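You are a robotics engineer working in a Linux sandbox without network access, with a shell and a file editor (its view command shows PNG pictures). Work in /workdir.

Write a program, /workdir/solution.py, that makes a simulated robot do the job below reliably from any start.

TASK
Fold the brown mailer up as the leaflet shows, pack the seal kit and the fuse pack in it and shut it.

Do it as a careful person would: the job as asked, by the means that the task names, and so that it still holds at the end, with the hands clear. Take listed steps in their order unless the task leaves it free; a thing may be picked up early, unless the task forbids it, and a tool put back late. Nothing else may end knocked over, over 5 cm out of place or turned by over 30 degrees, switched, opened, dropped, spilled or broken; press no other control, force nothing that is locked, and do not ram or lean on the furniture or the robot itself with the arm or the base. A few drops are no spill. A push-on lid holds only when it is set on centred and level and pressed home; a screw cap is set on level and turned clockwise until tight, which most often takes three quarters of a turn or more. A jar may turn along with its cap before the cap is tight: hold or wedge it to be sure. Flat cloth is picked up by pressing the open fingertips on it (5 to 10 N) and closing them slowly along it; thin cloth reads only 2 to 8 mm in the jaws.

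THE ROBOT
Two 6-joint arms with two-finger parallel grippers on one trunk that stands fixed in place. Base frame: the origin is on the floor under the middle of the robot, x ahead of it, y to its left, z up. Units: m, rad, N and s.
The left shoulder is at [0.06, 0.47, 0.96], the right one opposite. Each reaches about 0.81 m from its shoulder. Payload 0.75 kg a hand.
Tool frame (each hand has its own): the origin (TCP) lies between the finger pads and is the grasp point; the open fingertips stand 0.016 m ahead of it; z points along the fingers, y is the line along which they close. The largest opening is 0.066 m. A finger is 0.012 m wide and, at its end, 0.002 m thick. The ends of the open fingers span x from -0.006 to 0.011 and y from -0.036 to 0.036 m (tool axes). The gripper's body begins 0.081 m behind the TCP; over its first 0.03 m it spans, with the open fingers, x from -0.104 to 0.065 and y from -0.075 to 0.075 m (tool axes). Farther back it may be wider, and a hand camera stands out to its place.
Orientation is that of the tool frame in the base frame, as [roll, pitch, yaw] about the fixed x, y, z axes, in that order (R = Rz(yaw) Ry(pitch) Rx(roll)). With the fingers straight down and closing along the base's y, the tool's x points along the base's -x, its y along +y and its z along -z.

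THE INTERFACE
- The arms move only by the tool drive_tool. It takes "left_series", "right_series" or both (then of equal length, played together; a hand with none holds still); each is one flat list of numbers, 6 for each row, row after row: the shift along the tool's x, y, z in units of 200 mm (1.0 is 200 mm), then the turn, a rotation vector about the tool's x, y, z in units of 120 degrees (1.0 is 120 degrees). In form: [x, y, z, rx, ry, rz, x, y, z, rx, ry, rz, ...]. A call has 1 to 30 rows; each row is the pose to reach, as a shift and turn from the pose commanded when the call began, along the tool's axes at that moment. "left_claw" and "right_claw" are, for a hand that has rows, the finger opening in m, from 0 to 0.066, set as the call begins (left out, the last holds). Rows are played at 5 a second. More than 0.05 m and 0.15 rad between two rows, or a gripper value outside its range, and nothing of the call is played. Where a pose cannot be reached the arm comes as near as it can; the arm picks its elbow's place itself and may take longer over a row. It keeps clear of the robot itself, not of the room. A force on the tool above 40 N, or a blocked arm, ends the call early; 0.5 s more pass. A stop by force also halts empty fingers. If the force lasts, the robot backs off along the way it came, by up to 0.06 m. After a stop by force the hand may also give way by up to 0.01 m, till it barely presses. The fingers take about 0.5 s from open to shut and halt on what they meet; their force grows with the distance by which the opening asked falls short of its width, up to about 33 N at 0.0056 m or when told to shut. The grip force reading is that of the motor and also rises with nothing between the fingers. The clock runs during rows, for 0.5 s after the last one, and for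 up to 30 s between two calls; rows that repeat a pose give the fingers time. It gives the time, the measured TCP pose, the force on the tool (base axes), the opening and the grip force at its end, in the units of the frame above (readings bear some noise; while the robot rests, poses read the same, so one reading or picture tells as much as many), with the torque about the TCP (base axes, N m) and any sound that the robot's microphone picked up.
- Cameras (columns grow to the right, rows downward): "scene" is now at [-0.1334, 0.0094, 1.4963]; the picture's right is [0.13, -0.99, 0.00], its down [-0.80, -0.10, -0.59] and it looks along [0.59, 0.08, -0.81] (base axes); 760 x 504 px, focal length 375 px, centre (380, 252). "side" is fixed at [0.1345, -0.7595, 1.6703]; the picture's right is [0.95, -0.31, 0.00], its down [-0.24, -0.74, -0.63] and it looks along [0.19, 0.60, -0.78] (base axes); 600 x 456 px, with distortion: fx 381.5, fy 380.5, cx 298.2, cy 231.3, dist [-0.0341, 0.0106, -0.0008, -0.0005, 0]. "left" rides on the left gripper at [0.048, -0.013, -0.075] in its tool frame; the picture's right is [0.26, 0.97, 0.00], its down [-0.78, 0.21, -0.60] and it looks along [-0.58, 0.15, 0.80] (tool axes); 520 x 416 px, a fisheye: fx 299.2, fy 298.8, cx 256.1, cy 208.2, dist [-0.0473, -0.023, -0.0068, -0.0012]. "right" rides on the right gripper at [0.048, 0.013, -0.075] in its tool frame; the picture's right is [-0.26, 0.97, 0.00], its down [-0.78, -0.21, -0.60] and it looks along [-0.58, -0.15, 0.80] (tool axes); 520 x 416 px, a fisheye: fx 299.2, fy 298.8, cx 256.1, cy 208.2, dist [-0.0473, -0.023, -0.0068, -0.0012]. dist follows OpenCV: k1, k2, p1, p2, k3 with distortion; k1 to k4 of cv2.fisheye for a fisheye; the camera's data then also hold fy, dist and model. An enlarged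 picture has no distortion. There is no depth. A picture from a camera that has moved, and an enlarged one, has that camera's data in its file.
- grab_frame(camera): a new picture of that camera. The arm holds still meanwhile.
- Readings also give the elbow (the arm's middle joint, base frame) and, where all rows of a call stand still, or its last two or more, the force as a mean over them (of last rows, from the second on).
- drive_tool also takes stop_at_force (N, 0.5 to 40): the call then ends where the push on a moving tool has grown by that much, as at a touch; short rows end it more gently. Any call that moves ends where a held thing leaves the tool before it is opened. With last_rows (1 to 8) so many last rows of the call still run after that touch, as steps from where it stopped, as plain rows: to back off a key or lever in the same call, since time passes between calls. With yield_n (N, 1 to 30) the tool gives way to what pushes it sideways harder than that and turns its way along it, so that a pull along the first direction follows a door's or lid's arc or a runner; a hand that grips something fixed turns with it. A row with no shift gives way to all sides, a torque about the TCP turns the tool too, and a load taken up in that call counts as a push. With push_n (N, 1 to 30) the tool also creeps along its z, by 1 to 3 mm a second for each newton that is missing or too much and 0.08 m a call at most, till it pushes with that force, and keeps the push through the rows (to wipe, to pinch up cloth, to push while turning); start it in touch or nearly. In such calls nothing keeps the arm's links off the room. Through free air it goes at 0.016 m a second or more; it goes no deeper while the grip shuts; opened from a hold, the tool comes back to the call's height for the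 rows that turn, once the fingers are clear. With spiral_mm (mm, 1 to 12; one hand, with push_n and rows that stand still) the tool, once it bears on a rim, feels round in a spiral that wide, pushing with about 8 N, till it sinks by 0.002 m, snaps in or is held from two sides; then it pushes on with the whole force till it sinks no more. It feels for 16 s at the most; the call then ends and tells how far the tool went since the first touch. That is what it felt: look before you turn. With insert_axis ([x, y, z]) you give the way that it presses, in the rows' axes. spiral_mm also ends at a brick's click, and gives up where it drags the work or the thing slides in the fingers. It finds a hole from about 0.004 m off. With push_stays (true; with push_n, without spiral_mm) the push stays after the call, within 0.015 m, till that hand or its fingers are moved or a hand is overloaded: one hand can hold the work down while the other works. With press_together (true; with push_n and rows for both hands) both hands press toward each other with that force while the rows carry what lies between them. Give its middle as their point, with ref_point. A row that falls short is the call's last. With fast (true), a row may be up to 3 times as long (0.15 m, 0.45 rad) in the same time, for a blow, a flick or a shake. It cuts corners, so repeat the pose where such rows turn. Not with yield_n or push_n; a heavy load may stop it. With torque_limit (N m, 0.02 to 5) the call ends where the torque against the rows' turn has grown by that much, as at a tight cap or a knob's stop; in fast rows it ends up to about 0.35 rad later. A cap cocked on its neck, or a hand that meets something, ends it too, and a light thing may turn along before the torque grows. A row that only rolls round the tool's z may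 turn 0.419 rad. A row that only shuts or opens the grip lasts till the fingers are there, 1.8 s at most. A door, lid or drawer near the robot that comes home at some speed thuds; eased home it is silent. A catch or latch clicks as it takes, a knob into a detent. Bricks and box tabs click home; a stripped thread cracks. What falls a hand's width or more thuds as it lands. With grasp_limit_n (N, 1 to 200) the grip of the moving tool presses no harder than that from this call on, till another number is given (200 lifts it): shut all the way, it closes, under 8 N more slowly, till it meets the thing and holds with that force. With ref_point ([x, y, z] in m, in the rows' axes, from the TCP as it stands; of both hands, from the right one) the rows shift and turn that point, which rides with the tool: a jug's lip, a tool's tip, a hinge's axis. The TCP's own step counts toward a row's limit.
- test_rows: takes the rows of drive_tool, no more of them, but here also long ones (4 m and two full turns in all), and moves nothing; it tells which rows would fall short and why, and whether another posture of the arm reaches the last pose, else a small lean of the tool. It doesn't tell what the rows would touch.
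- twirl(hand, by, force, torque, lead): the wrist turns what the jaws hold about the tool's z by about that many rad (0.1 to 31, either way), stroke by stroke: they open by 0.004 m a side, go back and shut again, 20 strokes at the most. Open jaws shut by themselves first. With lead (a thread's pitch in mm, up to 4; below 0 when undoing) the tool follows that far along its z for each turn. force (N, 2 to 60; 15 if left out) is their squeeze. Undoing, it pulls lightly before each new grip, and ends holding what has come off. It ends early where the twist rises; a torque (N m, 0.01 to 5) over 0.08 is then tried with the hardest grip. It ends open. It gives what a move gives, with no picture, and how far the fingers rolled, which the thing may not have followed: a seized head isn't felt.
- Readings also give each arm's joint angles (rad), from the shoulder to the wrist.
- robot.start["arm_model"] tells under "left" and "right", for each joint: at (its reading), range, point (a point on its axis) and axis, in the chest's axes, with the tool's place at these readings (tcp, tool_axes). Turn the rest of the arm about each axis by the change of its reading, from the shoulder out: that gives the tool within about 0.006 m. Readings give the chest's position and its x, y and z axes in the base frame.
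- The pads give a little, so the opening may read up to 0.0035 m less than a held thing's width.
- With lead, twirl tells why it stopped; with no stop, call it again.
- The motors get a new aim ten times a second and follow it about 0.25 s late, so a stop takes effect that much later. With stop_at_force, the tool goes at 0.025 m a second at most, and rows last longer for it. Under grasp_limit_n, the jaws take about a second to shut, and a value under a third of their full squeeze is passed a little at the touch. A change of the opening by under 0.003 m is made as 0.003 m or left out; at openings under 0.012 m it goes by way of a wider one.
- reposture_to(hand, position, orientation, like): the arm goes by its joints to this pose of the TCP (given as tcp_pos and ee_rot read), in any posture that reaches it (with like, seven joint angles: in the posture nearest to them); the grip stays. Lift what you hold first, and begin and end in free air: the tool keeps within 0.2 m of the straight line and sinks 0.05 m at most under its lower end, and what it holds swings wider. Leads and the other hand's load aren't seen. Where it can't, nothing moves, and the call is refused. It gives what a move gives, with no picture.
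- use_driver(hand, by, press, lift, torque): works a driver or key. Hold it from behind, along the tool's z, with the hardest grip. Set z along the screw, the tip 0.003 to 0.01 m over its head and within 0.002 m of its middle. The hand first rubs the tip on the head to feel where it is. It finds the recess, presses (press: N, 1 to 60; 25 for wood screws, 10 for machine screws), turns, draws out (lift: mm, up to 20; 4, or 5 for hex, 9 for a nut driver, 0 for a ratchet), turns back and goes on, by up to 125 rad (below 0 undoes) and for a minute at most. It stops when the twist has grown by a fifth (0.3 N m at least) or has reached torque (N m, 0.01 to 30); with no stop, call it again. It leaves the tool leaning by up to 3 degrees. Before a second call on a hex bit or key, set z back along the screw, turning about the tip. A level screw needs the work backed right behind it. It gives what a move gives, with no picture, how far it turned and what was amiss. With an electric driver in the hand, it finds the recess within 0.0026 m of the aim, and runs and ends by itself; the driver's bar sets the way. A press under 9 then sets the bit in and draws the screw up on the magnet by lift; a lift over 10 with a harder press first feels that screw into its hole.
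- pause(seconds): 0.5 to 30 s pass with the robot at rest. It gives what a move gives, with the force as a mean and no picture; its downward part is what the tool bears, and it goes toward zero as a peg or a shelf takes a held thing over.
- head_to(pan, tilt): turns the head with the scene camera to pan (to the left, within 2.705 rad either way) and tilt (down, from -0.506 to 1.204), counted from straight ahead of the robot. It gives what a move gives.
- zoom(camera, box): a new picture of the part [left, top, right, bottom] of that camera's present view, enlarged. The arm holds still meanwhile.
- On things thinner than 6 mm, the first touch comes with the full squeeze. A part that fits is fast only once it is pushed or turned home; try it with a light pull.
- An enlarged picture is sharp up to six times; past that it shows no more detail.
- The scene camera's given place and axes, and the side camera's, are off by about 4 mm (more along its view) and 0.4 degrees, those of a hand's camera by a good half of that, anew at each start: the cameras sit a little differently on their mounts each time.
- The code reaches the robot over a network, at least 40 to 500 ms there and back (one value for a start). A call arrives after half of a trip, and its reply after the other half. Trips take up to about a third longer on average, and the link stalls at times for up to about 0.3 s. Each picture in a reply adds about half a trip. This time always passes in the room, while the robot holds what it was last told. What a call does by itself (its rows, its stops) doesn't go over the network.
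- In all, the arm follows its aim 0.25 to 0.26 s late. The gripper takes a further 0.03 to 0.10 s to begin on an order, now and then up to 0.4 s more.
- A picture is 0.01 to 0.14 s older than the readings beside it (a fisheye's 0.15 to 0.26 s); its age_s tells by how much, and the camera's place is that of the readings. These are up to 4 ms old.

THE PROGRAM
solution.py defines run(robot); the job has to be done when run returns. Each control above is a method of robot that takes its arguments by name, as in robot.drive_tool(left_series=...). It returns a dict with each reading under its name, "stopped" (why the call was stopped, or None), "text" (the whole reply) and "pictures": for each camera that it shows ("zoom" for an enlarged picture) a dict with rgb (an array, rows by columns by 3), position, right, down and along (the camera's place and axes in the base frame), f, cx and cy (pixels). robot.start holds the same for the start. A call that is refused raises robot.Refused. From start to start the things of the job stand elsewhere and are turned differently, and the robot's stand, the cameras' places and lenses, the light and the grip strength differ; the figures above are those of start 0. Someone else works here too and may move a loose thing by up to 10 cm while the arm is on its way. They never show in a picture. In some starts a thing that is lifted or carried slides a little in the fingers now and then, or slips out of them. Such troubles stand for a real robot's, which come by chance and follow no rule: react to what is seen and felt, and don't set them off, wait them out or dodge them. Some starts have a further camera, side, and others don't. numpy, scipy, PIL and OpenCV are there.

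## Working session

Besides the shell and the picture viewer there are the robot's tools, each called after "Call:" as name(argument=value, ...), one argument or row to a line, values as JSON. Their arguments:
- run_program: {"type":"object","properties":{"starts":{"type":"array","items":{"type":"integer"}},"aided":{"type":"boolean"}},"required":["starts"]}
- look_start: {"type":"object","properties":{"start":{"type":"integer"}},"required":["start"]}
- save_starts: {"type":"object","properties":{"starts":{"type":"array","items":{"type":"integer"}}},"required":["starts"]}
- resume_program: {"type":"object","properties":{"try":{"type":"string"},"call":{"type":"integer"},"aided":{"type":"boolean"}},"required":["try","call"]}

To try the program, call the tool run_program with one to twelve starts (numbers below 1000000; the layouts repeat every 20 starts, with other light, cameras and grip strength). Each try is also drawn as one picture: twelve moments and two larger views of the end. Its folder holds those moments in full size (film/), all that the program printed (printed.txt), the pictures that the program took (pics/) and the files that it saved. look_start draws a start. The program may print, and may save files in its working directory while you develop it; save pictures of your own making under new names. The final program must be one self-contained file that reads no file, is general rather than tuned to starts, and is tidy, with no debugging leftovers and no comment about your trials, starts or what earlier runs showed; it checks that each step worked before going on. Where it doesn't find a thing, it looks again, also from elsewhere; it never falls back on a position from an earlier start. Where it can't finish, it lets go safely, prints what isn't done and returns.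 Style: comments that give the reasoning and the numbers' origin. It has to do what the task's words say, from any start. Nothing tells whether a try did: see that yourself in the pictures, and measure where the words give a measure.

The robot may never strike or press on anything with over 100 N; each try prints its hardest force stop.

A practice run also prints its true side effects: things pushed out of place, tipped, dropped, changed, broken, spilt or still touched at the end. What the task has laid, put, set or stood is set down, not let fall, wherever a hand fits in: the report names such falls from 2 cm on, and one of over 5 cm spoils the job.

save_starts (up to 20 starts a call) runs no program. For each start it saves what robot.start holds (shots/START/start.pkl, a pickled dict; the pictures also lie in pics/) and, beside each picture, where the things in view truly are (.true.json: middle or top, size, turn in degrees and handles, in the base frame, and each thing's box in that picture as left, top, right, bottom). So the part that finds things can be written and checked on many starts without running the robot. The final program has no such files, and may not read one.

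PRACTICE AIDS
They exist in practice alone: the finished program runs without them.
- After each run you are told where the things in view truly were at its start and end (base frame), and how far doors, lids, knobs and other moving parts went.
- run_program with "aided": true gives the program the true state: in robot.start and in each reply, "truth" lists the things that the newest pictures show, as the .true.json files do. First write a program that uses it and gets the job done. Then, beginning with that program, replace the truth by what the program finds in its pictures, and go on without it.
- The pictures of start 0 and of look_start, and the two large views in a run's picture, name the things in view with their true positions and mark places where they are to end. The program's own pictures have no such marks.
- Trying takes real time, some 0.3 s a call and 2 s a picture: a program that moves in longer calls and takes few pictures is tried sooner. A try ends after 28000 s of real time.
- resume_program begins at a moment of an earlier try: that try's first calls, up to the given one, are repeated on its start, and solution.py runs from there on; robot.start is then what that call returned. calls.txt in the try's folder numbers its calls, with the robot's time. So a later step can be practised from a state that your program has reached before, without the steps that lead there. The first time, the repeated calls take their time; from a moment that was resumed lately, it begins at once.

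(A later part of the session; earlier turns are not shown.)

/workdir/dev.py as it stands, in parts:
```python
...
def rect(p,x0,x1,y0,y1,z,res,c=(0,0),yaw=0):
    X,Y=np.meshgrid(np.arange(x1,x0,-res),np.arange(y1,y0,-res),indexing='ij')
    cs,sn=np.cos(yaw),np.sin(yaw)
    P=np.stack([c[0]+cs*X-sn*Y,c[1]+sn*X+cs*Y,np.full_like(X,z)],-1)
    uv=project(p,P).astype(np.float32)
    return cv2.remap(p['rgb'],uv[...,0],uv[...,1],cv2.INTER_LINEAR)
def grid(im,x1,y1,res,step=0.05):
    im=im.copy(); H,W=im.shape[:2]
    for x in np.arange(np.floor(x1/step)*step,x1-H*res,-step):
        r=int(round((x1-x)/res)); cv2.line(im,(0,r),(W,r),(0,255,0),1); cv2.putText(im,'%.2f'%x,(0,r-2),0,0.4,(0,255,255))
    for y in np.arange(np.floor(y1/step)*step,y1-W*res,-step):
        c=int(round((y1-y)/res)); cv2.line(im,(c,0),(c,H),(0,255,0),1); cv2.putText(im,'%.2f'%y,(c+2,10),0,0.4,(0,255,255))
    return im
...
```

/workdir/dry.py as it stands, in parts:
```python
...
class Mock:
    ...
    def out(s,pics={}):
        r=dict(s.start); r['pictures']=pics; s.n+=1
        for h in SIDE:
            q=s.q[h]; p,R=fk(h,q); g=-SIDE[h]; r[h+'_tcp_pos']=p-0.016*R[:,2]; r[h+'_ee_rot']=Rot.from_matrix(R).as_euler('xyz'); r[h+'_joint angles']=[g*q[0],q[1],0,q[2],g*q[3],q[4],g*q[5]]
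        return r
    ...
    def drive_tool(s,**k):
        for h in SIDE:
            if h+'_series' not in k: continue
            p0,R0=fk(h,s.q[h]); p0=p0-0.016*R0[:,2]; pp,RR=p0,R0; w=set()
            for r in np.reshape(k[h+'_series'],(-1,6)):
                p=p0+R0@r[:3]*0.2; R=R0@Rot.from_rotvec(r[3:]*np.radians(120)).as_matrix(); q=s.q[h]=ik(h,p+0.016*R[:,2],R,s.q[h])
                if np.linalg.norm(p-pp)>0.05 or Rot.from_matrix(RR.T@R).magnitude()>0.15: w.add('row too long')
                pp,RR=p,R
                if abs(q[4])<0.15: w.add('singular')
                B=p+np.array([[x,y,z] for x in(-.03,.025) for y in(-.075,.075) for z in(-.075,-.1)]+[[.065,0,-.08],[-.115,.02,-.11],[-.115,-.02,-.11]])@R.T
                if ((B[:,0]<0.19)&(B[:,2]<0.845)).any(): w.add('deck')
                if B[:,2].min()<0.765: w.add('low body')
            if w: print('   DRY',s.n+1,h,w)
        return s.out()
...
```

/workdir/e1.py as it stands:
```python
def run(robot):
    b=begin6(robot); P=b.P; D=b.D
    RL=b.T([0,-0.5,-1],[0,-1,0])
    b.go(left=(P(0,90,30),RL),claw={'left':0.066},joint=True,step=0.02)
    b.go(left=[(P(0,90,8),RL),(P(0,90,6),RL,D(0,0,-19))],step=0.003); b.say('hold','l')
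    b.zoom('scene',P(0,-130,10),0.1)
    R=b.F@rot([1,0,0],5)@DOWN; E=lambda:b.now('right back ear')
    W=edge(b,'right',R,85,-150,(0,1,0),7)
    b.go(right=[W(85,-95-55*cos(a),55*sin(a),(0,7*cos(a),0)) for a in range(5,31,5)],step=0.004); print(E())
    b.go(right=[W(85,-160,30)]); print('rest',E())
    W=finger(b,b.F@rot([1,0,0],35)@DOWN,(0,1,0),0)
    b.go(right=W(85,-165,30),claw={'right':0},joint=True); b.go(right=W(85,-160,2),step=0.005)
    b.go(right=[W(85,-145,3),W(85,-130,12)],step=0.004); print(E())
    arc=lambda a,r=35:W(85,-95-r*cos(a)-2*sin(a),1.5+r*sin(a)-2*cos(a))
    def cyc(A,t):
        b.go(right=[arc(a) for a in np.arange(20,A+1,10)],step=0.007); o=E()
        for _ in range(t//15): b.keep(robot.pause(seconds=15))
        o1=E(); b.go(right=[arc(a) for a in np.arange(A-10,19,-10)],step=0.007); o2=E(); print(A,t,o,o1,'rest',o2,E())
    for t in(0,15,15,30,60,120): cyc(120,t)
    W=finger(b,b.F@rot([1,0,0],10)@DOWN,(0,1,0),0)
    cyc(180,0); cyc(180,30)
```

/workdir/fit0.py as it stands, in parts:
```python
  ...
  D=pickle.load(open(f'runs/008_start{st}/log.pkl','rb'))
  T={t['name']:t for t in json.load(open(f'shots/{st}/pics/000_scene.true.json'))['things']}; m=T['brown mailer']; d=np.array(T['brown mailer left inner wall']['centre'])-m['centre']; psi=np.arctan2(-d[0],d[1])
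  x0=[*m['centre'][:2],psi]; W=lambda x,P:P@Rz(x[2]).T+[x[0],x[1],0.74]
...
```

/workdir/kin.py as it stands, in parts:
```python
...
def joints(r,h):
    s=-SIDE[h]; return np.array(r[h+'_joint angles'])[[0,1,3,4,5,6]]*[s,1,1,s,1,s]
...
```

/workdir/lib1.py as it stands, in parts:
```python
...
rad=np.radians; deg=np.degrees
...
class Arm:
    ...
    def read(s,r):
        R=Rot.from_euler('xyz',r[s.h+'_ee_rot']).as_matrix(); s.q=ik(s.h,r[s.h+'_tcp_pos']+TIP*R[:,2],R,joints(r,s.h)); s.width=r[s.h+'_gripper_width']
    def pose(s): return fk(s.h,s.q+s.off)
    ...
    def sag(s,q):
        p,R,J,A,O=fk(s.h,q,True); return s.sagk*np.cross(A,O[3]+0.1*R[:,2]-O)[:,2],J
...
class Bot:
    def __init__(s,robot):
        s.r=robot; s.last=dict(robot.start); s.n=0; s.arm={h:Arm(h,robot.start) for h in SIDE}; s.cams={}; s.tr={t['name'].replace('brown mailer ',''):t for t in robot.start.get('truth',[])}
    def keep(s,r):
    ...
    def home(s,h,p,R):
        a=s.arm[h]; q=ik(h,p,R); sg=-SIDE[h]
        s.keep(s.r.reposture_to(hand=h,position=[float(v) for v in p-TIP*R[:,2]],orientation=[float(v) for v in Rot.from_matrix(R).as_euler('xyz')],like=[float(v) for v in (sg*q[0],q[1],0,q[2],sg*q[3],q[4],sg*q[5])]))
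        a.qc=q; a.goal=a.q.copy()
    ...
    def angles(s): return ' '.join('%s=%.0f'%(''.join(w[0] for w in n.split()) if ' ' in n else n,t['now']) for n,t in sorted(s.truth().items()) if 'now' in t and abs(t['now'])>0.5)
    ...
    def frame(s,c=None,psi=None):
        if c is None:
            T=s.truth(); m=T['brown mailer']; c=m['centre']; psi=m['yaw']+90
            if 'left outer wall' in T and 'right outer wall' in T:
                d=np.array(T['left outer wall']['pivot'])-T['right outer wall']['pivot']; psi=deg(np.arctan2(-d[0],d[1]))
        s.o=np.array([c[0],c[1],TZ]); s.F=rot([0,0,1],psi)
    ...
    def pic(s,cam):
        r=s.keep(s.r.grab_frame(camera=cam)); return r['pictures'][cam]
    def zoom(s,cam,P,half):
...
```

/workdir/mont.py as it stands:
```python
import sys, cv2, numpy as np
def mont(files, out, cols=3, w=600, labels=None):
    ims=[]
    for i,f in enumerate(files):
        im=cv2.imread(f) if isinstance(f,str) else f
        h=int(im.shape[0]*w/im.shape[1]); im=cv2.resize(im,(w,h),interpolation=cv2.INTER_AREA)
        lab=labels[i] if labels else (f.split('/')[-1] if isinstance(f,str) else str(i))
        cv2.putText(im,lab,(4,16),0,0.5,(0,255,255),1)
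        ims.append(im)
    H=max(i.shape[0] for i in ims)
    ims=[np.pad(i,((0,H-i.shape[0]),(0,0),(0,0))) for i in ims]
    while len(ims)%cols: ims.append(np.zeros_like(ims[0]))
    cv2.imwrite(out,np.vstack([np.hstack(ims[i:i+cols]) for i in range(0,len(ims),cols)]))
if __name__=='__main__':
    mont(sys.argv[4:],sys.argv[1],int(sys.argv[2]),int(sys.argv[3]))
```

View /workdir/tmp/a.png

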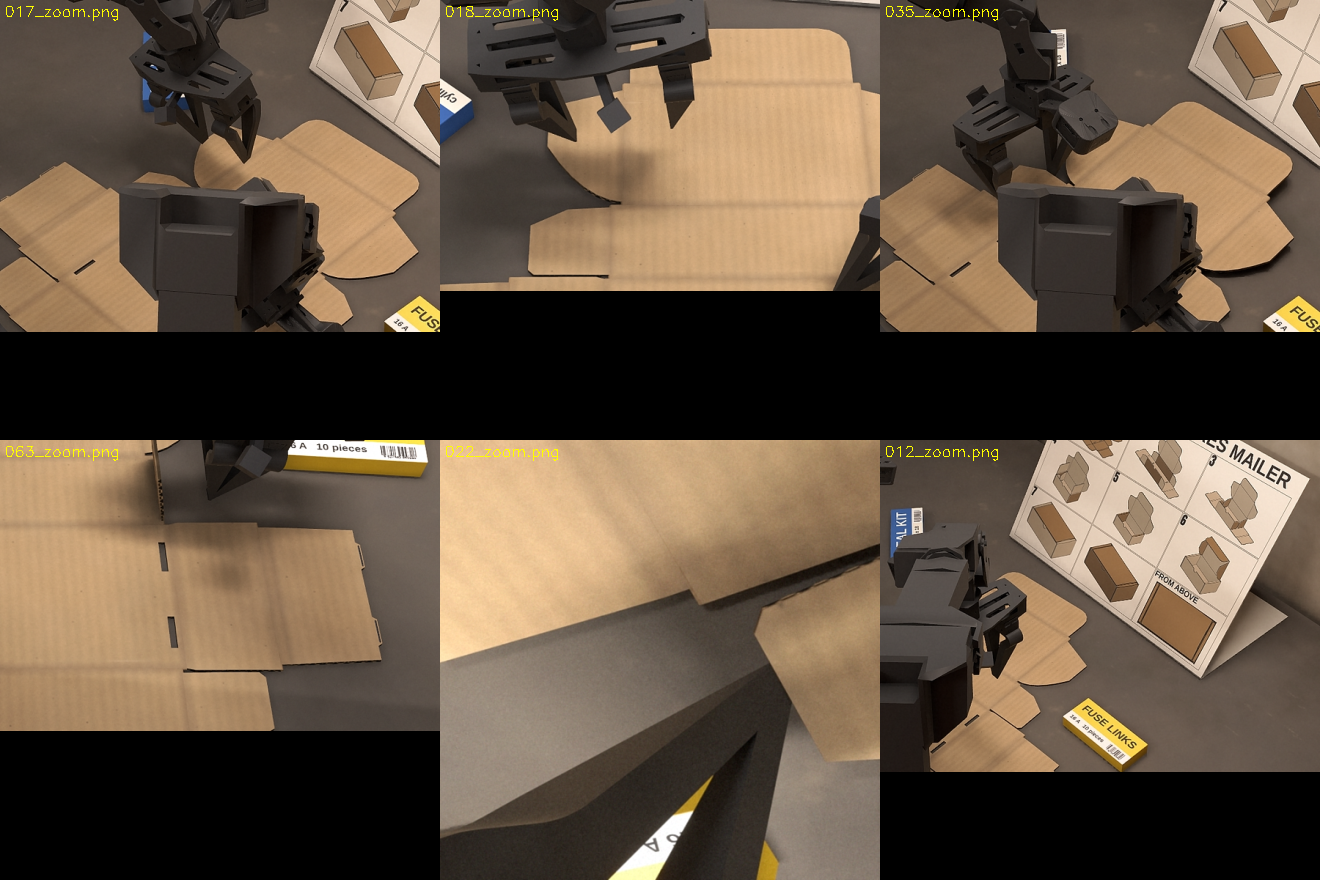

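```bash
mkdir -p /workdir/src && cd /workdir && cat > src/a_base.py <<'E'
"""Fold the brown mailer as the leaflet shows, pack the seal kit and the fuse pack, and shut it."""
import cv2
import numpy as np
from scipy.spatial.transform import Rotation

# Lengths are in mm and angles in degrees throughout, except for joint angles (rad) and for what
# goes to or comes from the robot (m, rad).
TABLE = 740.0
SIDE = {'left': 1, 'right': -1}
OTHER = {'left': 'right', 'right': 'left'}
X, Y, Z = np.eye(3)


class Failed(Exception):
    """A step that cannot be finished."""


def sin(a):
    return np.sin(np.radians(a))


def cos(a):
    return np.cos(np.radians(a))


def unit(v):
    v = np.asarray(v, float)
    return v / (np.linalg.norm(v, axis=-1, keepdims=True) + 1e-12)


def rot(axis, angle):
    """Rotation matrix about a unit axis."""
    x, y, z = axis
    K = np.array([[0, -z, y], [z, 0, -x], [-y, x, 0]])
    return np.eye(3) + sin(angle) * K + (1 - cos(angle)) * K @ K


def steps(first, last, most):
    """Evenly spaced values from first to last, at most so far apart."""
    return np.linspace(first, last, int(np.ceil(abs(last - first) / most)) + 1)


E
cat > src/b_arm.py <<'E'
# ---------------------------------------------------------------------------------------------
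# The arms
# ---------------------------------------------------------------------------------------------
# Link lengths as in robot.start["arm_model"]. Poses are those of the point between the
# fingertips, which stands TIP ahead of the TCP, since all folding is done with the very tips.
UPPER_X, UPPER_Z, FOREARM, HAND, TIP = 59.55, 300.0, 300.0, 216.0, 16.0
Q_MIN = np.array([-3.05, -1.81, 0.27, -3.05, -1.83, -3.05])
Q_MAX = np.array([3.05, 1.21, 3.05, 3.05, 2.18, 3.05])
OPEN = 66.0
DOWN = np.diag([-1.0, 1.0, -1.0])
# The joints, identified from command minus reading: the lag from dry friction (rad), the sag
# (rad for each mm of the hand's lever about the joint) and the stiffness (N mm/rad).
FRICTION = np.array([2.5, 14.8, 7.0, 3.5, 3.5, 3.0]) * 1e-3
SAG = np.array([0, 42, 25, 90, 45, 0]) * 1e-6
STIFFNESS = np.array([65, 250, 250, 20, 55, 20]) * 1e3


def shoulder(hand):
    return np.array([60.0, 470.0 * SIDE[hand], 960.0])


def chain(hand, q):
    """Fingertip position, tool axes, and each joint's axis and a point on it."""
    a = np.degrees(q)
    waist = rot(Z, a[0])
    elbow = shoulder(hand) + waist @ rot(Y, a[1]) @ [UPPER_X, 0, UPPER_Z]
    fore = waist @ rot(Y, a[1] + a[2]) @ rot(Z, a[3])
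    wrist = elbow + FOREARM * fore[:, 2]
    R = fore @ rot(Y, a[4]) @ rot(Z, a[5])
    axes = np.array([Z, waist[:, 1], waist[:, 1], fore[:, 2], fore[:, 1], R[:, 2]])
    points = np.array([shoulder(hand), shoulder(hand), elbow, wrist, wrist, wrist])
    return wrist + HAND * R[:, 2], R, axes, points


def solve(hand, p, R, near=None):
    """Joint angles for a pose, elbow up; with near, the wrist posture closest to those angles."""
    d = p - HAND * R[:, 2] - shoulder(hand)
    upper, bent, reach = np.hypot(UPPER_X, UPPER_Z), np.arctan2(UPPER_X, UPPER_Z), np.linalg.norm(d)
    rise = np.arccos(np.clip((upper**2 + reach**2 - FOREARM**2) / (2 * upper * reach), -1, 1))
    bend = np.arccos(np.clip((reach**2 - upper**2 - FOREARM**2) / (2 * upper * FOREARM), -1, 1))
    arm = [np.arctan2(d[1], d[0]), np.arctan2(np.hypot(d[0], d[1]), d[2]) - rise - bent, bend + bent]
    M = (rot(Z, np.degrees(arm[0])) @ rot(Y, np.degrees(arm[1] + arm[2]))).T @ R
    both = [np.array(arm + [np.arctan2(s * M[1, 2], s * M[0, 2]), s * np.arccos(np.clip(M[2, 2], -1, 1)),
                            np.arctan2(s * M[2, 1], -s * M[2, 0])]) for s in (1, -1)]
    if near is None:
        return both[0]
    return near + min(((q - near + np.pi) % (2 * np.pi) - np.pi for q in both), key=lambda d: abs(d).sum())


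class Arm:
    """One arm's state. True joint angles are the readings plus a constant offset."""

    def __init__(self, hand, reply):
        self.hand = hand
        self.offset = np.zeros(6)
        self.sense = np.zeros(6)
        self.read(reply)
        self.adopt(self.reading)

    def read(self, reply):
        s = -SIDE[self.hand]
        rough = np.array(reply[self.hand + '_joint angles'])[[0, 1, 3, 4, 5, 6]] * [s, 1, 1, s, 1, s]
        R = Rotation.from_euler('xyz', reply[self.hand + '_ee_rot']).as_matrix()
        self.reading = solve(self.hand, 1000 * np.array(reply[self.hand + '_tcp_pos']) + TIP * R[:, 2], R, rough)
        self.width = 1000 * reply[self.hand + '_gripper_width']

    def adopt(self, command):
        """Take over a command that the robot has set by itself."""
        self.command, self.goal, self.force = command, self.reading, np.zeros(3)

    def pose(self):
        return chain(self.hand, self.reading + self.offset)[:2]

    def aim(self):
        return chain(self.hand, self.goal + self.offset)[:2]

    def lead(self, q, force):
        """The command that brings the soft joints to q and has the fingertips push with a force."""
        self.sense = np.clip(self.sense + (q - self.goal) / 0.001, -1, 1)
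        self.goal, self.force = q, force
        tip, R, axes, points = chain(self.hand, q)
        lever = np.cross(axes, points[3] + 100 * R[:, 2] - points)[:, 2]
        return q + SAG * lever + FRICTION * self.sense + np.cross(axes, tip - points) @ force / STIFFNESS


class Arms:
    """Moves the fingertips through true poses, making up for offsets, friction and sag."""

    def __init__(self, robot):
        self.robot = robot
        self.arm = {hand: Arm(hand, robot.start) for hand in SIDE}

    def __getitem__(self, hand):
        return self.arm[hand]

    def note(self, reply):
        for arm in self.arm.values():
            arm.read(reply)
        return reply

    def wait(self, seconds):
        self.note(self.robot.pause(seconds=seconds))

    def reposture(self, hand, p, R):
        """Go to a pose by the robot's own path; this also makes its command known exactly."""
        q, s = solve(hand, p, R), -SIDE[hand]
        self.note(self.robot.reposture_to(
            hand=hand, position=((p - TIP * R[:, 2]) / 1000).tolist(),
            orientation=Rotation.from_matrix(R).as_euler('xyz').tolist(),
            like=np.insert(q * [s, 1, 1, s, 1, s], 2, 0).tolist()))
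        self.arm[hand].adopt(q)

    def plan(self, paths, speed, swing):
        """Rows of (joint angles, force) for each hand, through its waypoints (p, R[, force])."""
        rows = {hand: [(self.arm[hand].goal, self.arm[hand].force)] for hand in paths}
        count = max(map(len, paths.values()))
        for i in range(count):
            legs, n = {}, 1
            for hand, path in paths.items():
                offset = self.arm[hand].offset
                p, R, force = (*path[min(i, len(path) - 1)], np.zeros(3))[:3]
                q0, force0 = rows[hand][-1]
                p0, R0 = chain(hand, q0 + offset)[:2]
                turn, dq = Rotation.from_matrix(R0.T @ R).as_rotvec(), solve(hand, p, R) - offset - q0
                legs[hand] = p0, p - p0, R0, turn, q0, dq, force0, force - force0
                # Five rows a second, each under the limit of 0.15 rad.
                n = max(n, np.linalg.norm(p - p0) * 5 / speed, np.linalg.norm(turn) / 0.115)
                if i in swing:
                    way = [chain(hand, q0 + dq * t)[:2] for t in np.linspace(0, 1, 7)]
                    for (pa, Ra), (pb, Rb) in zip(way, way[1:]):
                        n = max(n, 6 * np.linalg.norm(pb - pa) * 5 / speed, abs(dq).max() / 0.25,
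                                6 * Rotation.from_matrix(Ra.T @ Rb).magnitude() / 0.115)
            n = int(np.ceil(n - 1e-3))
            times = [(k + 1) / n for k in range(n)]
            if i == count - 1 and speed > 45:
                times[-1:] = [1 - 0.25 / n, 1]  # ease in, or the soft joints overshoot
            for hand, (p0, dp, R0, turn, q0, dq, force0, dforce) in legs.items():
                offset = self.arm[hand].offset
                for t in times:
                    R = R0 @ Rotation.from_rotvec(turn * t).as_matrix()
                    q = q0 + dq * t if i in swing else solve(hand, p0 + dp * t, R, rows[hand][-1][0] + offset) - offset
                    if (q < Q_MIN).any() or (q > Q_MAX).any():
                        raise Failed('a pose is out of the %s arm\'s reach' % hand)
                    rows[hand].append((q, force0 + dforce * t))
        return {hand: r[1:] for hand, r in rows.items()}

    def move(self, paths, speed=120, swing=(), claws=None, dwell=0, **options):
        """Follow the waypoints in straight lines; the legs listed in swing go by the joints.

        Returns whether the move ran to its end."""
        rows = {hand: r + r[-1:] * dwell for hand, r in self.plan(paths, speed, swing).items()}
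        for first in range(0, max(map(len, rows.values())), 30):
            call = dict(options, **{hand + '_claw': w / 1000 for hand, w in (claws or {}).items()})
            for hand in rows:
                arm, series = self.arm[hand], []
                p0, R0 = chain(hand, arm.command)[:2]
                for q, force in rows[hand][first:first + 30]:
                    arm.command = np.clip(arm.lead(q, force), Q_MIN - 0.01, Q_MAX + 0.01)
                    p, R = chain(hand, arm.command)[:2]
                    series += (R0.T @ (p - p0 - TIP * (R[:, 2] - R0[:, 2])) / 200).tolist()
                    series += (Rotation.from_matrix(R0.T @ R).as_rotvec(degrees=True) / 120).tolist()
                call[hand + '_series'] = series
            if self.note(self.robot.drive_tool(**call))['stopped']:
                for hand in rows:
                    self.arm[hand].adopt(self.arm[hand].reading)
                return False
        return True


E
cat > src/c_mailer.py <<'E'
# ---------------------------------------------------------------------------------------------
# The mailer
# ---------------------------------------------------------------------------------------------
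# Its frame: u from the middle of the floor toward the lid, v to the left, w up from the table.
# The panels were measured on rectified pictures of the flat blank. Each has its parent, the way
# it points when flat, its crease's distance from the middle, and its outline, whose last side is
# the crease. A fold angle is 0 when flat and 90 in the finished box.
THICK = 2.8
WALL, END, SIDE_WALL, HEIGHT, LID, WING = 59.0, 95.0, 98.2, 63.0, 114.5, 87.0
EAR_OUTLINE = [(62, 95), (62, 146), (66, 150), (104, 150), (117.5, 125), (120, 95)]
WING_OUTLINE = [(123.5, 87), (125, 96), (130, 106), (138, 115), (148, 124), (160, 133), (173, 140.5),
                (211, 140.5), (229.5, 87)]
TUCK_HALF = [(236.5, 81.5), (270.5, 81.5), (279, 80), (286, 75), (291, 68), (292.5, 59.5)]


def blank_panels():
    def band(u0, u1, v):
        return [(u0, v), (u1, v), (u1, -v), (u0, -v)]

    panels = {'floor': (None, X, 0, band(-WALL, WALL, SIDE_WALL)),
              'front': ('floor', -X, WALL, band(-WALL, -122, END)),
              'back': ('floor', X, WALL, band(WALL, 122, END)),
              'lid': ('back', X, 122, band(122, 236.5, WING)),
              'tuck': ('lid', X, 236.5, TUCK_HALF + [(u, -v) for u, v in TUCK_HALF[::-1]])}
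    for side, s in SIDE.items():
        for name, parent, outline in (
                ('front ear', 'front', [(-u, v) for u, v in EAR_OUTLINE]),
                ('back ear', 'back', EAR_OUTLINE),
                ('wing', 'lid', WING_OUTLINE),
                ('outer', 'floor', np.fliplr(band(SIDE_WALL, 161.3, 60.5))),
                ('top', side + ' outer', np.fliplr(band(161.3, 168.1, 56.5))),
                ('inner', side + ' top', [(56, 168.1), (53.5, 229), (-53.5, 229), (-56, 168.1)])):
            panels[side + ' ' + name] = (parent, s * Y, outline[0][1], np.array(outline) * [1, s])
    return {name: (parent, way, crease, np.array(outline, float))
            for name, (parent, way, crease, outline) in panels.items()}


PANELS = blank_panels()


def placements(state):
    """For each panel, the rotation and shift that take its flat (u, v, w) to the base frame."""
    placed = {'floor': (rot(Z, state['yaw']), np.array([state['x'], state['y'], TABLE]))}
    for name, (parent, way, crease, _) in PANELS.items():
        if parent:
            R, t = placed[parent]
            fold, pivot = rot((way[1], -way[0], 0), state[name]), way * crease + Z * THICK / 2
            placed[name] = R @ fold, t + R @ (pivot - fold @ pivot)
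    return placed


E
cat > sim.py <<'E'
"""Local stand-in for the robot (my own rough model)."""
import sys,json,glob,pickle,time,mujoco,os
for f in('a_base','b_arm','c_mailer'): exec(open(f'/workdir/src/{f}.py').read())
LONG={'front':'front wall','back':'back wall','lid':'lid','tuck':'tuck flap'}
for s_ in SIDE:
    for a_,b_ in(('front ear',)*2,('back ear',)*2,('wing','lid wing'),('outer','outer wall'),('top','wall top'),('inner','inner wall')): LONG[s_+' '+a_]=s_+' '+b_
V=lambda v:' '.join('%.6g'%x for x in np.ravel(v)); M=lambda v:V(np.array(v,float)/1000)
ITEMS={'seal kit':(125,52,19),'fuse pack':(110,48,18)}
def layout(st):
    T={}
    for f in glob.glob(f'/workdir/shots/{st%20}/pics/*.true.json'):
        for t in json.load(open(f))['things']: T.setdefault(t['name'],t)
    return T
def build(st,P):
    T=layout(st); m=T['brown mailer']; psi=m['yaw']+90; meshes=[]
    def mesh(pts): meshes.append(f'<mesh name="m{len(meshes)}" vertex="{M(pts)}"/>'); return f'm{len(meshes)-1}'
    def panel(n):
        par,way,cr,o=PANELS[n]; area=cv2.contourArea(o.astype(np.float32))
        c=f'name="{n}" mass="{area*0.5e-6}" friction="{P["card"]}" contype="2" conaffinity="3" rgba=".85 .65 .42 1"'
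        g=f'<geom type="box" pos="{M([*o.mean(0),THICK/2])}" size="{M([*np.abs(o-o.mean(0)).min(0),THICK/2])}" {c}/>' if len(o)==4 else f'<geom type="mesh" mesh="{mesh([[*p,z] for p in o for z in(0,THICK)])}" {c}/>'
        k=P['k']*np.linalg.norm(o[0]-o[-1])/1000
        j=f'<joint name="{n}" pos="{M(way*cr+Z*THICK/2)}" axis="{V(np.cross(way,Z))}" stiffness="{k}" damping="{k*0.02}" armature="3e-5" range="-90 175"/>' if par else '<freejoint name="floor"/>'
        pos='' if par else f'pos="{m["centre"][0]} {m["centre"][1]} 0.74" euler="0 0 {psi}"'
        return f'<body name="{n}" {pos}>{j}{g}'+''.join(panel(c) for c in PANELS if PANELS[c][0]==n)+'</body>'
    def arm(h):
        K=STIFFNESS/1000; J=lambda i,ax:f'<joint name="{h}{i}" axis="{ax}" damping="{K[i]*0.1}" armature="{K[i]*0.002}" frictionloss="{K[i]*FRICTION[i]}" solimpfriction="0.99 0.99 0.001" solreffriction="0.005 1"/>'
        ct='contype="4" conaffinity="11"' if h=='left' else 'contype="8" conaffinity="7"'
        G=lambda n,x:f'<geom name="{h}:{n}" {x} {ct} mass="0.05" friction="{P["finger"]}" rgba=".2 .2 .22 1"/>'
        box=lambda n,lo,hi:G(n,f'type="box" pos="{M((np.array(lo)+hi)/2+[0,0,HAND])}" size="{M((np.array(hi)-lo)/2)}"')
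        fing=''.join(f'<body gravcomp="1"><joint name="{h}f{s}" type="slide" axis="0 {s} 0" damping="60" armature="0.2"/>'+G(f'finger{s}',f'type="mesh" condim="4" mesh="{mesh([[x*w,s*y,HAND-d] for d,w,ys in((0,6,(0,2)),(4,7,(0,3.5)),(63,28,(10,26)),(88,20,(10,26))) for x in(1,-1) for y in ys])}"')+'</body>' for s in(1,-1))
        hand=box('rail',(-30,-75,-116),(25,75,-91))+box('motor',(-25,-25,-200),(25,25,-116))+box('d405',(-115,-22,-151),(-60,22,-106))+box('mount',(-60,-15,-151),(-25,15,-125))+box('fish',(40,-13*SIDE[h]-11,-110),(65,-13*SIDE[h]+11,-86))
        return f'''<body pos="{M(shoulder(h))}" gravcomp="1">{J(0,"0 0 1")}{J(1,"0 1 0")}{G("upper",f'type="box" pos="0.01 0 .16" size=".03 .035 .16"')}
<body pos="{M([UPPER_X,0,UPPER_Z])}" gravcomp="1">{J(2,"0 1 0")}{J(3,"0 0 1")}{G("fore",'type="box" pos="0 0 .15" size=".022 .035 .16"')}
<body pos="0 0 .3" gravcomp="1">{J(4,"0 1 0")}{J(5,"0 0 1")}{hand}{fing}</body></body></body>'''
    lf=np.array(m['centre'])*[1,1,0]+rot(Z,psi)@[0.32+0.045,0,0]+[0,0,0.872]
    items=''.join(f'<body name="{n}" pos="{T[n]["centre"][0]} {T[n]["centre"][1]} {0.74+s[2]/2000}" euler="0 0 {T[n]["yaw"]}"><freejoint name="{n}"/><geom name="{n}" type="box" size="{M(np.array(s)/2)}" mass="0.04" friction="0.5" contype="1" conaffinity="3" rgba="{c} 1"/></body>' for (n,s),c in zip(ITEMS.items(),('.15 .35 .7','.95 .75 .15')))
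    body=panel('floor')+arm('left')+arm('right')
    act=''.join(f'<position joint="{h}{i}" kp="{STIFFNESS[i]/1000}"/>' for h in SIDE for i in range(6))+''.join(f'<position joint="{h}f{s}" kp="11800" forcerange="-{P["grip"]} {P["grip"]}"/>' for h in SIDE for s in(1,-1))
    return f'''<mujoco><option timestep="0.002" integrator="implicitfast" cone="elliptic" impratio="10" iterations="30" tolerance="1e-7"><flag multiccd="enable"/></option>
<default><geom solref="0.005 1" solimp="0.99 0.998 0.001"/></default><asset>{''.join(meshes)}</asset><worldbody>
<geom name="table" type="plane" pos="0.5 0 0.74" size=".39 .6 .1" friction="{P['table']}" contype="1" conaffinity="3" rgba=".33 .3 .3 1"/>
<geom name="deck" type="box" pos="0 0 0.823" size=".18 .6 .01" contype="1" conaffinity="3" rgba=".28 .27 .27 1"/>
<geom name="leaflet" type="box" pos="{V(lf)}" xyaxes="{V((rot(Z,psi)@rot(Y,18))[:,:2].T)}" size=".002 .21 .139" contype="1" conaffinity="3" rgba="1 .95 .88 1"/>
{items}{body}</worldbody><equality>{''.join(f'<joint joint1="{h}f1" joint2="{h}f-1" solref="0.005 1" solimp="0.99 0.99 0.001"/>' for h in SIDE)}</equality><actuator>{act}</actuator></mujoco>'''
class Sim:
    class Refused(Exception): pass
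    def __init__(s,st,**P):
        s.P=P={'card':.5,'finger':.8,'table':.55,'k':1.,'set':1.,'grip':30,'off':0,**P}; s.m=m=mujoco.MjModel.from_xml_string(build(st,P)); s.d=d=mujoco.MjData(m)
        real=pickle.load(open(f'/workdir/shots/{st%20}/start.pkl','rb')); s.rng=np.random.default_rng(st)
        s.ix={h:[m.joint(f'{h}{i}').qposadr[0] for i in range(6)] for h in SIDE}; s.names=[n for n in PANELS if n!='floor']; s.hx=[m.joint(n).qposadr[0] for n in s.names]
        s.off={h:s.rng.normal(size=6)*[.015,.015,.015,.04,.04,.04]*P['off'] for h in SIDE}
        s.qc={h:Arm(h,real).reading for h in SIDE}; s.claw={h:.033 for h in SIDE}; s.n=0; s.film=[]; s.locked=set(); s.touch={}; s.view=None
        for i,h in enumerate(SIDE):
            d.qpos[s.ix[h]]=s.qc[h]+s.off[h]; d.ctrl[6*i:6*i+6]=s.target(h)
            for k in(1,-1): d.joint(f'{h}f{k}').qpos=.033
        d.ctrl[12:]=.033; s.gn=[m.geom(i).name for i in range(m.ngeom)]; s.faces={}; s.run(0.2); s.start=s.out()
        s.cam=dict(position=np.array([-0.1356,0,1.4944]),along=np.array([np.cos(.95),0,-np.sin(.95)]),right=np.array([0,-1.,0]),f=375.,cx=380.,cy=252.); s.cam['down']=np.cross(s.cam['along'],s.cam['right'])
    def save(s): return dict(qpos=s.d.qpos.copy(),ctrl=s.d.ctrl.copy(),spring=s.m.qpos_spring.copy(),stiff=s.m.jnt_stiffness.copy(),t=s.d.time,o=(dict(s.qc),dict(s.claw),s.n,set(s.locked)))
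    def load(s,z): s.d.qpos[:]=z['qpos']; s.d.ctrl[:]=z['ctrl']; s.m.qpos_spring[:]=z['spring']; s.m.jnt_stiffness[:]=z['stiff']; s.d.time=z['t']; s.qc,s.claw,s.n,s.locked=z['o']; mujoco.mj_forward(s.m,s.d); s.start=s.out()
    def target(s,h):
        q=s.qc[h]; tip,R,A,O=chain(h,q); return q-SAG*np.cross(A,O[3]+100*R[:,2]-O)[:,2]+s.off[h]
    def run(s,T):
        m,d=s.m,s.d; c0=d.ctrl[:12].copy(); c1=np.r_[s.target('left'),s.target('right')]; n=max(1,int(round(T/0.04))); cl=np.repeat([s.claw['left'],s.claw['right']],2)
        for i in range(n):
            d.ctrl[:12]=c0+(c1-c0)*(i+1)/n; d.ctrl[12:]+=np.clip(cl-d.ctrl[12:],-.0027,.0027)
            if i>20 and abs(d.qvel).max()<0.05: d.time+=0.04
            else: mujoco.mj_step(m,d,20)
            a=np.degrees(d.qpos[s.hx]); r=np.degrees(m.qpos_spring[s.hx]); e=a-r; sg=np.sign(e); f=s.P['set']
            for e0,c,rate in((13,.55*f,1),(7.3,.63*f,.008)):
                r=r+rate*sg*np.maximum(0,abs(a-r)-e0-(1/c-1)*abs(r))*c
            m.qpos_spring[s.hx]=np.radians(r)
        for h in SIDE:
            b=d.body(h+' inner'); f=d.body('floor'); p=f.xmat.reshape(3,3).T@(b.xpos+b.xmat.reshape(3,3)@[0,.229*SIDE[h],.0014]-f.xpos)*1000
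            if h not in s.locked and abs(p[1]*SIDE[h]-91.3)<1.2 and p[2]<6 and d.joint(h+' inner').qpos>1:
                s.locked.add(h); print('   click',h)
                for k in(' outer',' top',' inner'): j=m.joint(h+k); m.qpos_spring[j.qposadr]=np.pi/2; j.stiffness=3
        F={h:np.zeros(3) for h in SIDE}; w=np.zeros(6)
        for i in range(d.ncon):
            c=d.contact[i]; a,b=s.gn[c.geom1],s.gn[c.geom2]
            if ':' in a+b or {a,b}&{'leaflet','deck'} or({a,b}&set(ITEMS) and 'table' not in(a,b)):
                mujoco.mj_contactForce(m,d,i,w); f=c.frame.reshape(3,3).T@w[:3]
                for g,k in((a,-1),(b,1)):
                    if ':' in g: F[g.split(':')[0]]+=k*f
                if 'finger' not in a+b or {a,b}&{'leaflet','deck'}: s.touch[a+'/'+b]=max(s.touch.get(a+'/'+b,0),round(float(w[0]),1))
        s.F=F
        if s.view: s.film.append((s.n+1,d.qpos.copy()))
        return max(np.linalg.norm(f) for f in F.values())
    def state(s):
        f=s.d.body('floor'); R=f.xmat.reshape(3,3)
        return dict(x=f.xpos[0]*1000,y=f.xpos[1]*1000,yaw=np.degrees(np.arctan2(R[1,0],R[0,0])),**dict(zip(s.names,np.degrees(s.d.qpos[s.hx]))))
    def out(s,stopped=None,pics={}):
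        d=s.d; r={'stopped':stopped,'pictures':pics,'time':d.time,'text':''}; s.n+=1
        if s.touch: print('   touch',s.n,s.touch); s.touch={}
        for h in SIDE:
            q=d.qpos[s.ix[h]]-s.off[h]; p,R=chain(h,q)[:2]; g=-SIDE[h]
            r[h+'_tcp_pos']=(p-TIP*R[:,2])/1000; r[h+'_ee_rot']=Rotation.from_matrix(R).as_euler('xyz'); r[h+'_joint angles']=np.insert(q*[g,1,1,g,1,g],2,0); r[h+'_gripper_width']=max(0,2*d.joint(h+'f1').qpos[0])
        T=[]
        for n,b in(('brown mailer','floor'),*((k,k) for k in ITEMS)):
            R=d.body(b).xmat.reshape(3,3); T.append(dict(name=n,centre=d.body(b).xpos.round(3).tolist(),yaw=round(np.degrees(np.arctan2(R[1,0],R[0,0]))-90*(b=='floor'),1),tilt=round(np.degrees(np.arccos(min(1,R[2,2]))))))
        for n in s.names: T.append(dict(name='brown mailer '+LONG[n],now=round(float(np.degrees(d.joint(n).qpos[0])),1),pivot=d.joint(n).xanchor.round(3).tolist()))
        r['truth']=T; return r
    def drive_tool(s,**k):
        H=[h for h in SIDE if h+'_series' in k]; rows={}; warn=set(); lim=3 if k.get('fast') else 1
        for h in H:
            p0,R0=chain(h,s.qc[h])[:2]; p0=p0-TIP*R0[:,2]; pp,RR=p0,R0; q=s.qc[h]; rows[h]=[]
            for r in np.reshape(k[h+'_series'],(-1,6)):
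                p=p0+R0@r[:3]*200; R=R0@Rotation.from_rotvec(r[3:]*120,degrees=True).as_matrix(); q1=solve(h,p+TIP*R[:,2],R,q)
                if np.linalg.norm(p-pp)>50*lim or Rotation.from_matrix(RR.T@R).magnitude()>0.15*lim: raise s.Refused('row too long %.1f %.3f'%(np.linalg.norm(p-pp),Rotation.from_matrix(RR.T@R).magnitude()))
                if q1[4]<0.2: warn.add(h+' singular')
                if abs(q1-q).max()>0.4: warn.add(h+' jump')
                pp,RR,q=p,R,q1; rows[h].append(q)
            assert len(rows[h])<=30
            if h+'_claw' in k: s.claw[h]=k[h+'_claw']/2 if k[h+'_claw']>0 else -0.002
        if warn: print('   WARN',s.n+1,warn)
        stop=None
        for i in range(len(rows[h])):
            for h in H: s.qc[h]=rows[h][i]
            F=s.run(0.2)
            if F>35:
                stop='force'; print('   STOP',s.n+1,'row',i,{h:f.round() for h,f in s.F.items()})
                for h in SIDE: s.qc[h]=s.d.qpos[s.ix[h]]-s.off[h]
                break
        s.run(0.8); return s.out(stop)
    def reposture_to(s,hand,position,orientation,like=None):
        R=Rotation.from_euler('xyz',orientation).as_matrix(); q=solve(hand,np.array(position)*1000+TIP*R[:,2],R); q0=s.qc[hand]
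        for t in np.linspace(0,1,8): s.qc[hand]=q0+(q-q0)*t; s.run(0.2)
        s.run(0.8); return s.out()
    def pause(s,seconds): s.run(seconds+0.3); return s.out()
    def head_to(s,pan,tilt): return s.out()
    def grab_frame(s,camera): s.d.time+=0.5; return s.out(pics={camera:dict(s.cam,rgb=s.render(s.cam,760,504))})
    def zoom(s,camera,box):
        l,t,r,b=box; k=min(760/(r-l),504/(b-t)); c=dict(s.cam,f=375*k,cx=(380-l)*k,cy=(252-t)*k); s.d.time+=0.5
        return s.out(pics={'zoom':dict(c,rgb=s.render(c,int((r-l)*k),int((b-t)*k)))})
    def polys(s,g):
        if g not in s.faces:
            from scipy.spatial import ConvexHull
            m=s.m; k=m.geom_dataid[g]
            P=m.mesh_vert[m.mesh_vertadr[k]:][:m.mesh_vertnum[k]].astype(float) if m.geom_type[g]==7 else np.array([[x,y,z] for x in(1,-1) for y in(1,-1) for z in((0,-1) if m.geom_type[g]==0 else(1,-1))])*m.geom_size[g]
            F=[]
            for e in ConvexHull(P).equations:
                if any(n@e[:3]>0.9999 for _,n in F): continue
                Q=P[abs(P@e[:3]+e[3])<2e-5]; c=Q-Q.mean(0); a=c[0]; F.append((Q[np.argsort(np.arctan2(c@np.cross(e[:3],a),c@a))],e[:3]))
            s.faces[g]=F
        return s.faces[g]
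    def render(s,c,W,H,lines=False):
        im=np.full((H,W,3),170,np.uint8); zb=np.zeros((H,W),np.float32); C=np.array([c['right'],c['down'],c['along']]); L=unit([-.3,.25,1])
        for g in range(s.m.ngeom):
            if lines and s.gn[g].split(':')[-1] in('upper',): continue
            R=s.d.geom_xmat[g].reshape(3,3); t=C@(s.d.geom_xpos[g]-c['position'])
            for Q,n in s.polys(g):
                P=Q@(C@R).T+t; nc=C@R@n; k=nc@P[0]
                if k>=-1e-6: continue
                if P[:,2].min()<0.05:
                    O=[]
                    for a,b in zip(P,np.roll(P,-1,0)):
                        if a[2]>=.05: O.append(a)
                        if (a[2]<.05)!=(b[2]<.05): O.append(a+(b-a)*(.05-a[2])/(b[2]-a[2]))
                    if not O: continue
                    P=np.array(O)
                uv=P[:,:2]/P[:,2:]*c['f']+[c['cx']-.5,c['cy']-.5]; x0,y0=np.maximum(0,np.floor(uv.min(0))).astype(int); x1,y1=np.minimum([W,H],np.ceil(uv.max(0))+1).astype(int)
                if x1<=x0 or y1<=y0: continue
                gx=np.arange(x0,x1,dtype=np.float32)[None]; gy=np.arange(y0,y1,dtype=np.float32)[:,None]; dist=None; mid=uv.mean(0)
                for a,b in zip(uv,np.roll(uv,-1,0)):
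                    e=unit([a[1]-b[1],b[0]-a[0]]); e*=np.sign(e@(mid-a)); dd=float(e[0])*(gx-float(a[0]))+float(e[1])*(gy-float(a[1])); dist=dd if dist is None else np.minimum(dist,dd)
                iz=(float(nc[0]/k/c['f'])*(gx+.5-float(c['cx']))+float(nc[2]/k))+float(nc[1]/k/c['f'])*(gy+.5-float(c['cy'])); mk=(dist>0)&(iz>zb[y0:y1,x0:x1])
                col=s.m.geom_rgba[g,:3]*255*(0.62+0.38*(R@n)@L)*(2 if lines and ':' in s.gn[g] else 1)
                zb[y0:y1,x0:x1][mk]=iz[mk]; im[y0:y1,x0:x1][mk]=col
                if lines: im[y0:y1,x0:x1][mk&(dist<0.6)]=col*0.5
        return im if lines else cv2.GaussianBlur(im,(0,0),0.7)
    def sheet(s,out,az=180,el=30,at=(0,0,60),span=420,n=12,cols=4,calls=None,W=360,H=270):
        F=[f for f in s.film if not calls or calls[0]<=f[0]<=calls[1]]; q=s.d.qpos.copy(); ims=[]
        for i in np.linspace(0,len(F)-1,n).round().astype(int):
            s.d.qpos[:]=F[i][1]; mujoco.mj_kinematics(s.m,s.d); a=-np.array([cos(az)*cos(el),sin(az)*cos(el),sin(el)]); r=unit(np.cross(a,Z))
            c=dict(position=s.d.body('floor').xpos+np.array(at)/1000-a*0.6,along=a,right=r,down=np.cross(a,r),f=W*600/span,cx=W/2,cy=H/2)
            im=s.render(c,W,H,True); cv2.putText(im,str(F[i][0]),(3,14),0,.5,(255,255,0)); ims.append(im)
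        s.d.qpos[:]=q; mujoco.mj_kinematics(s.m,s.d); cv2.imwrite(out,np.vstack([np.hstack(ims[i:i+cols]) for i in range(0,n,cols)])[:,:,::-1])
E
python - <<'E'
import time
from sim import *
s=Sim(6); s.view=1; t=time.time()
for i in range(20): s.run(0.2)
print(time.time()-t,s.d.ncon); t=time.time(); s.sheet('tmp/a.png',az=170,el=50,span=900,n=2,cols=2); print(time.time()-t)
E
```

```text
0.21333003044128418 68
0.048439741134643555
```

```bash
cd /workdir && python - <<'E'
from dev import *
ims=[]
for s in (1,3,4,7,8,11,13,14,15,17,18,19):
    p=load(f'shots/{s}/pics/000_scene'); im=grid(rect(p,0.15,0.8,-0.55,0.55,0.742,0.003),0.8,0.55,0.003,0.2); cv2.putText(im,str(s),(300,200),0,.7,(255,0,0),2); ims.append(im)
save('tmp/a.png',np.vstack([np.hstack(ims[i:i+4]) for i in(0,4,8)]))
E
```

```text
(no output)
```

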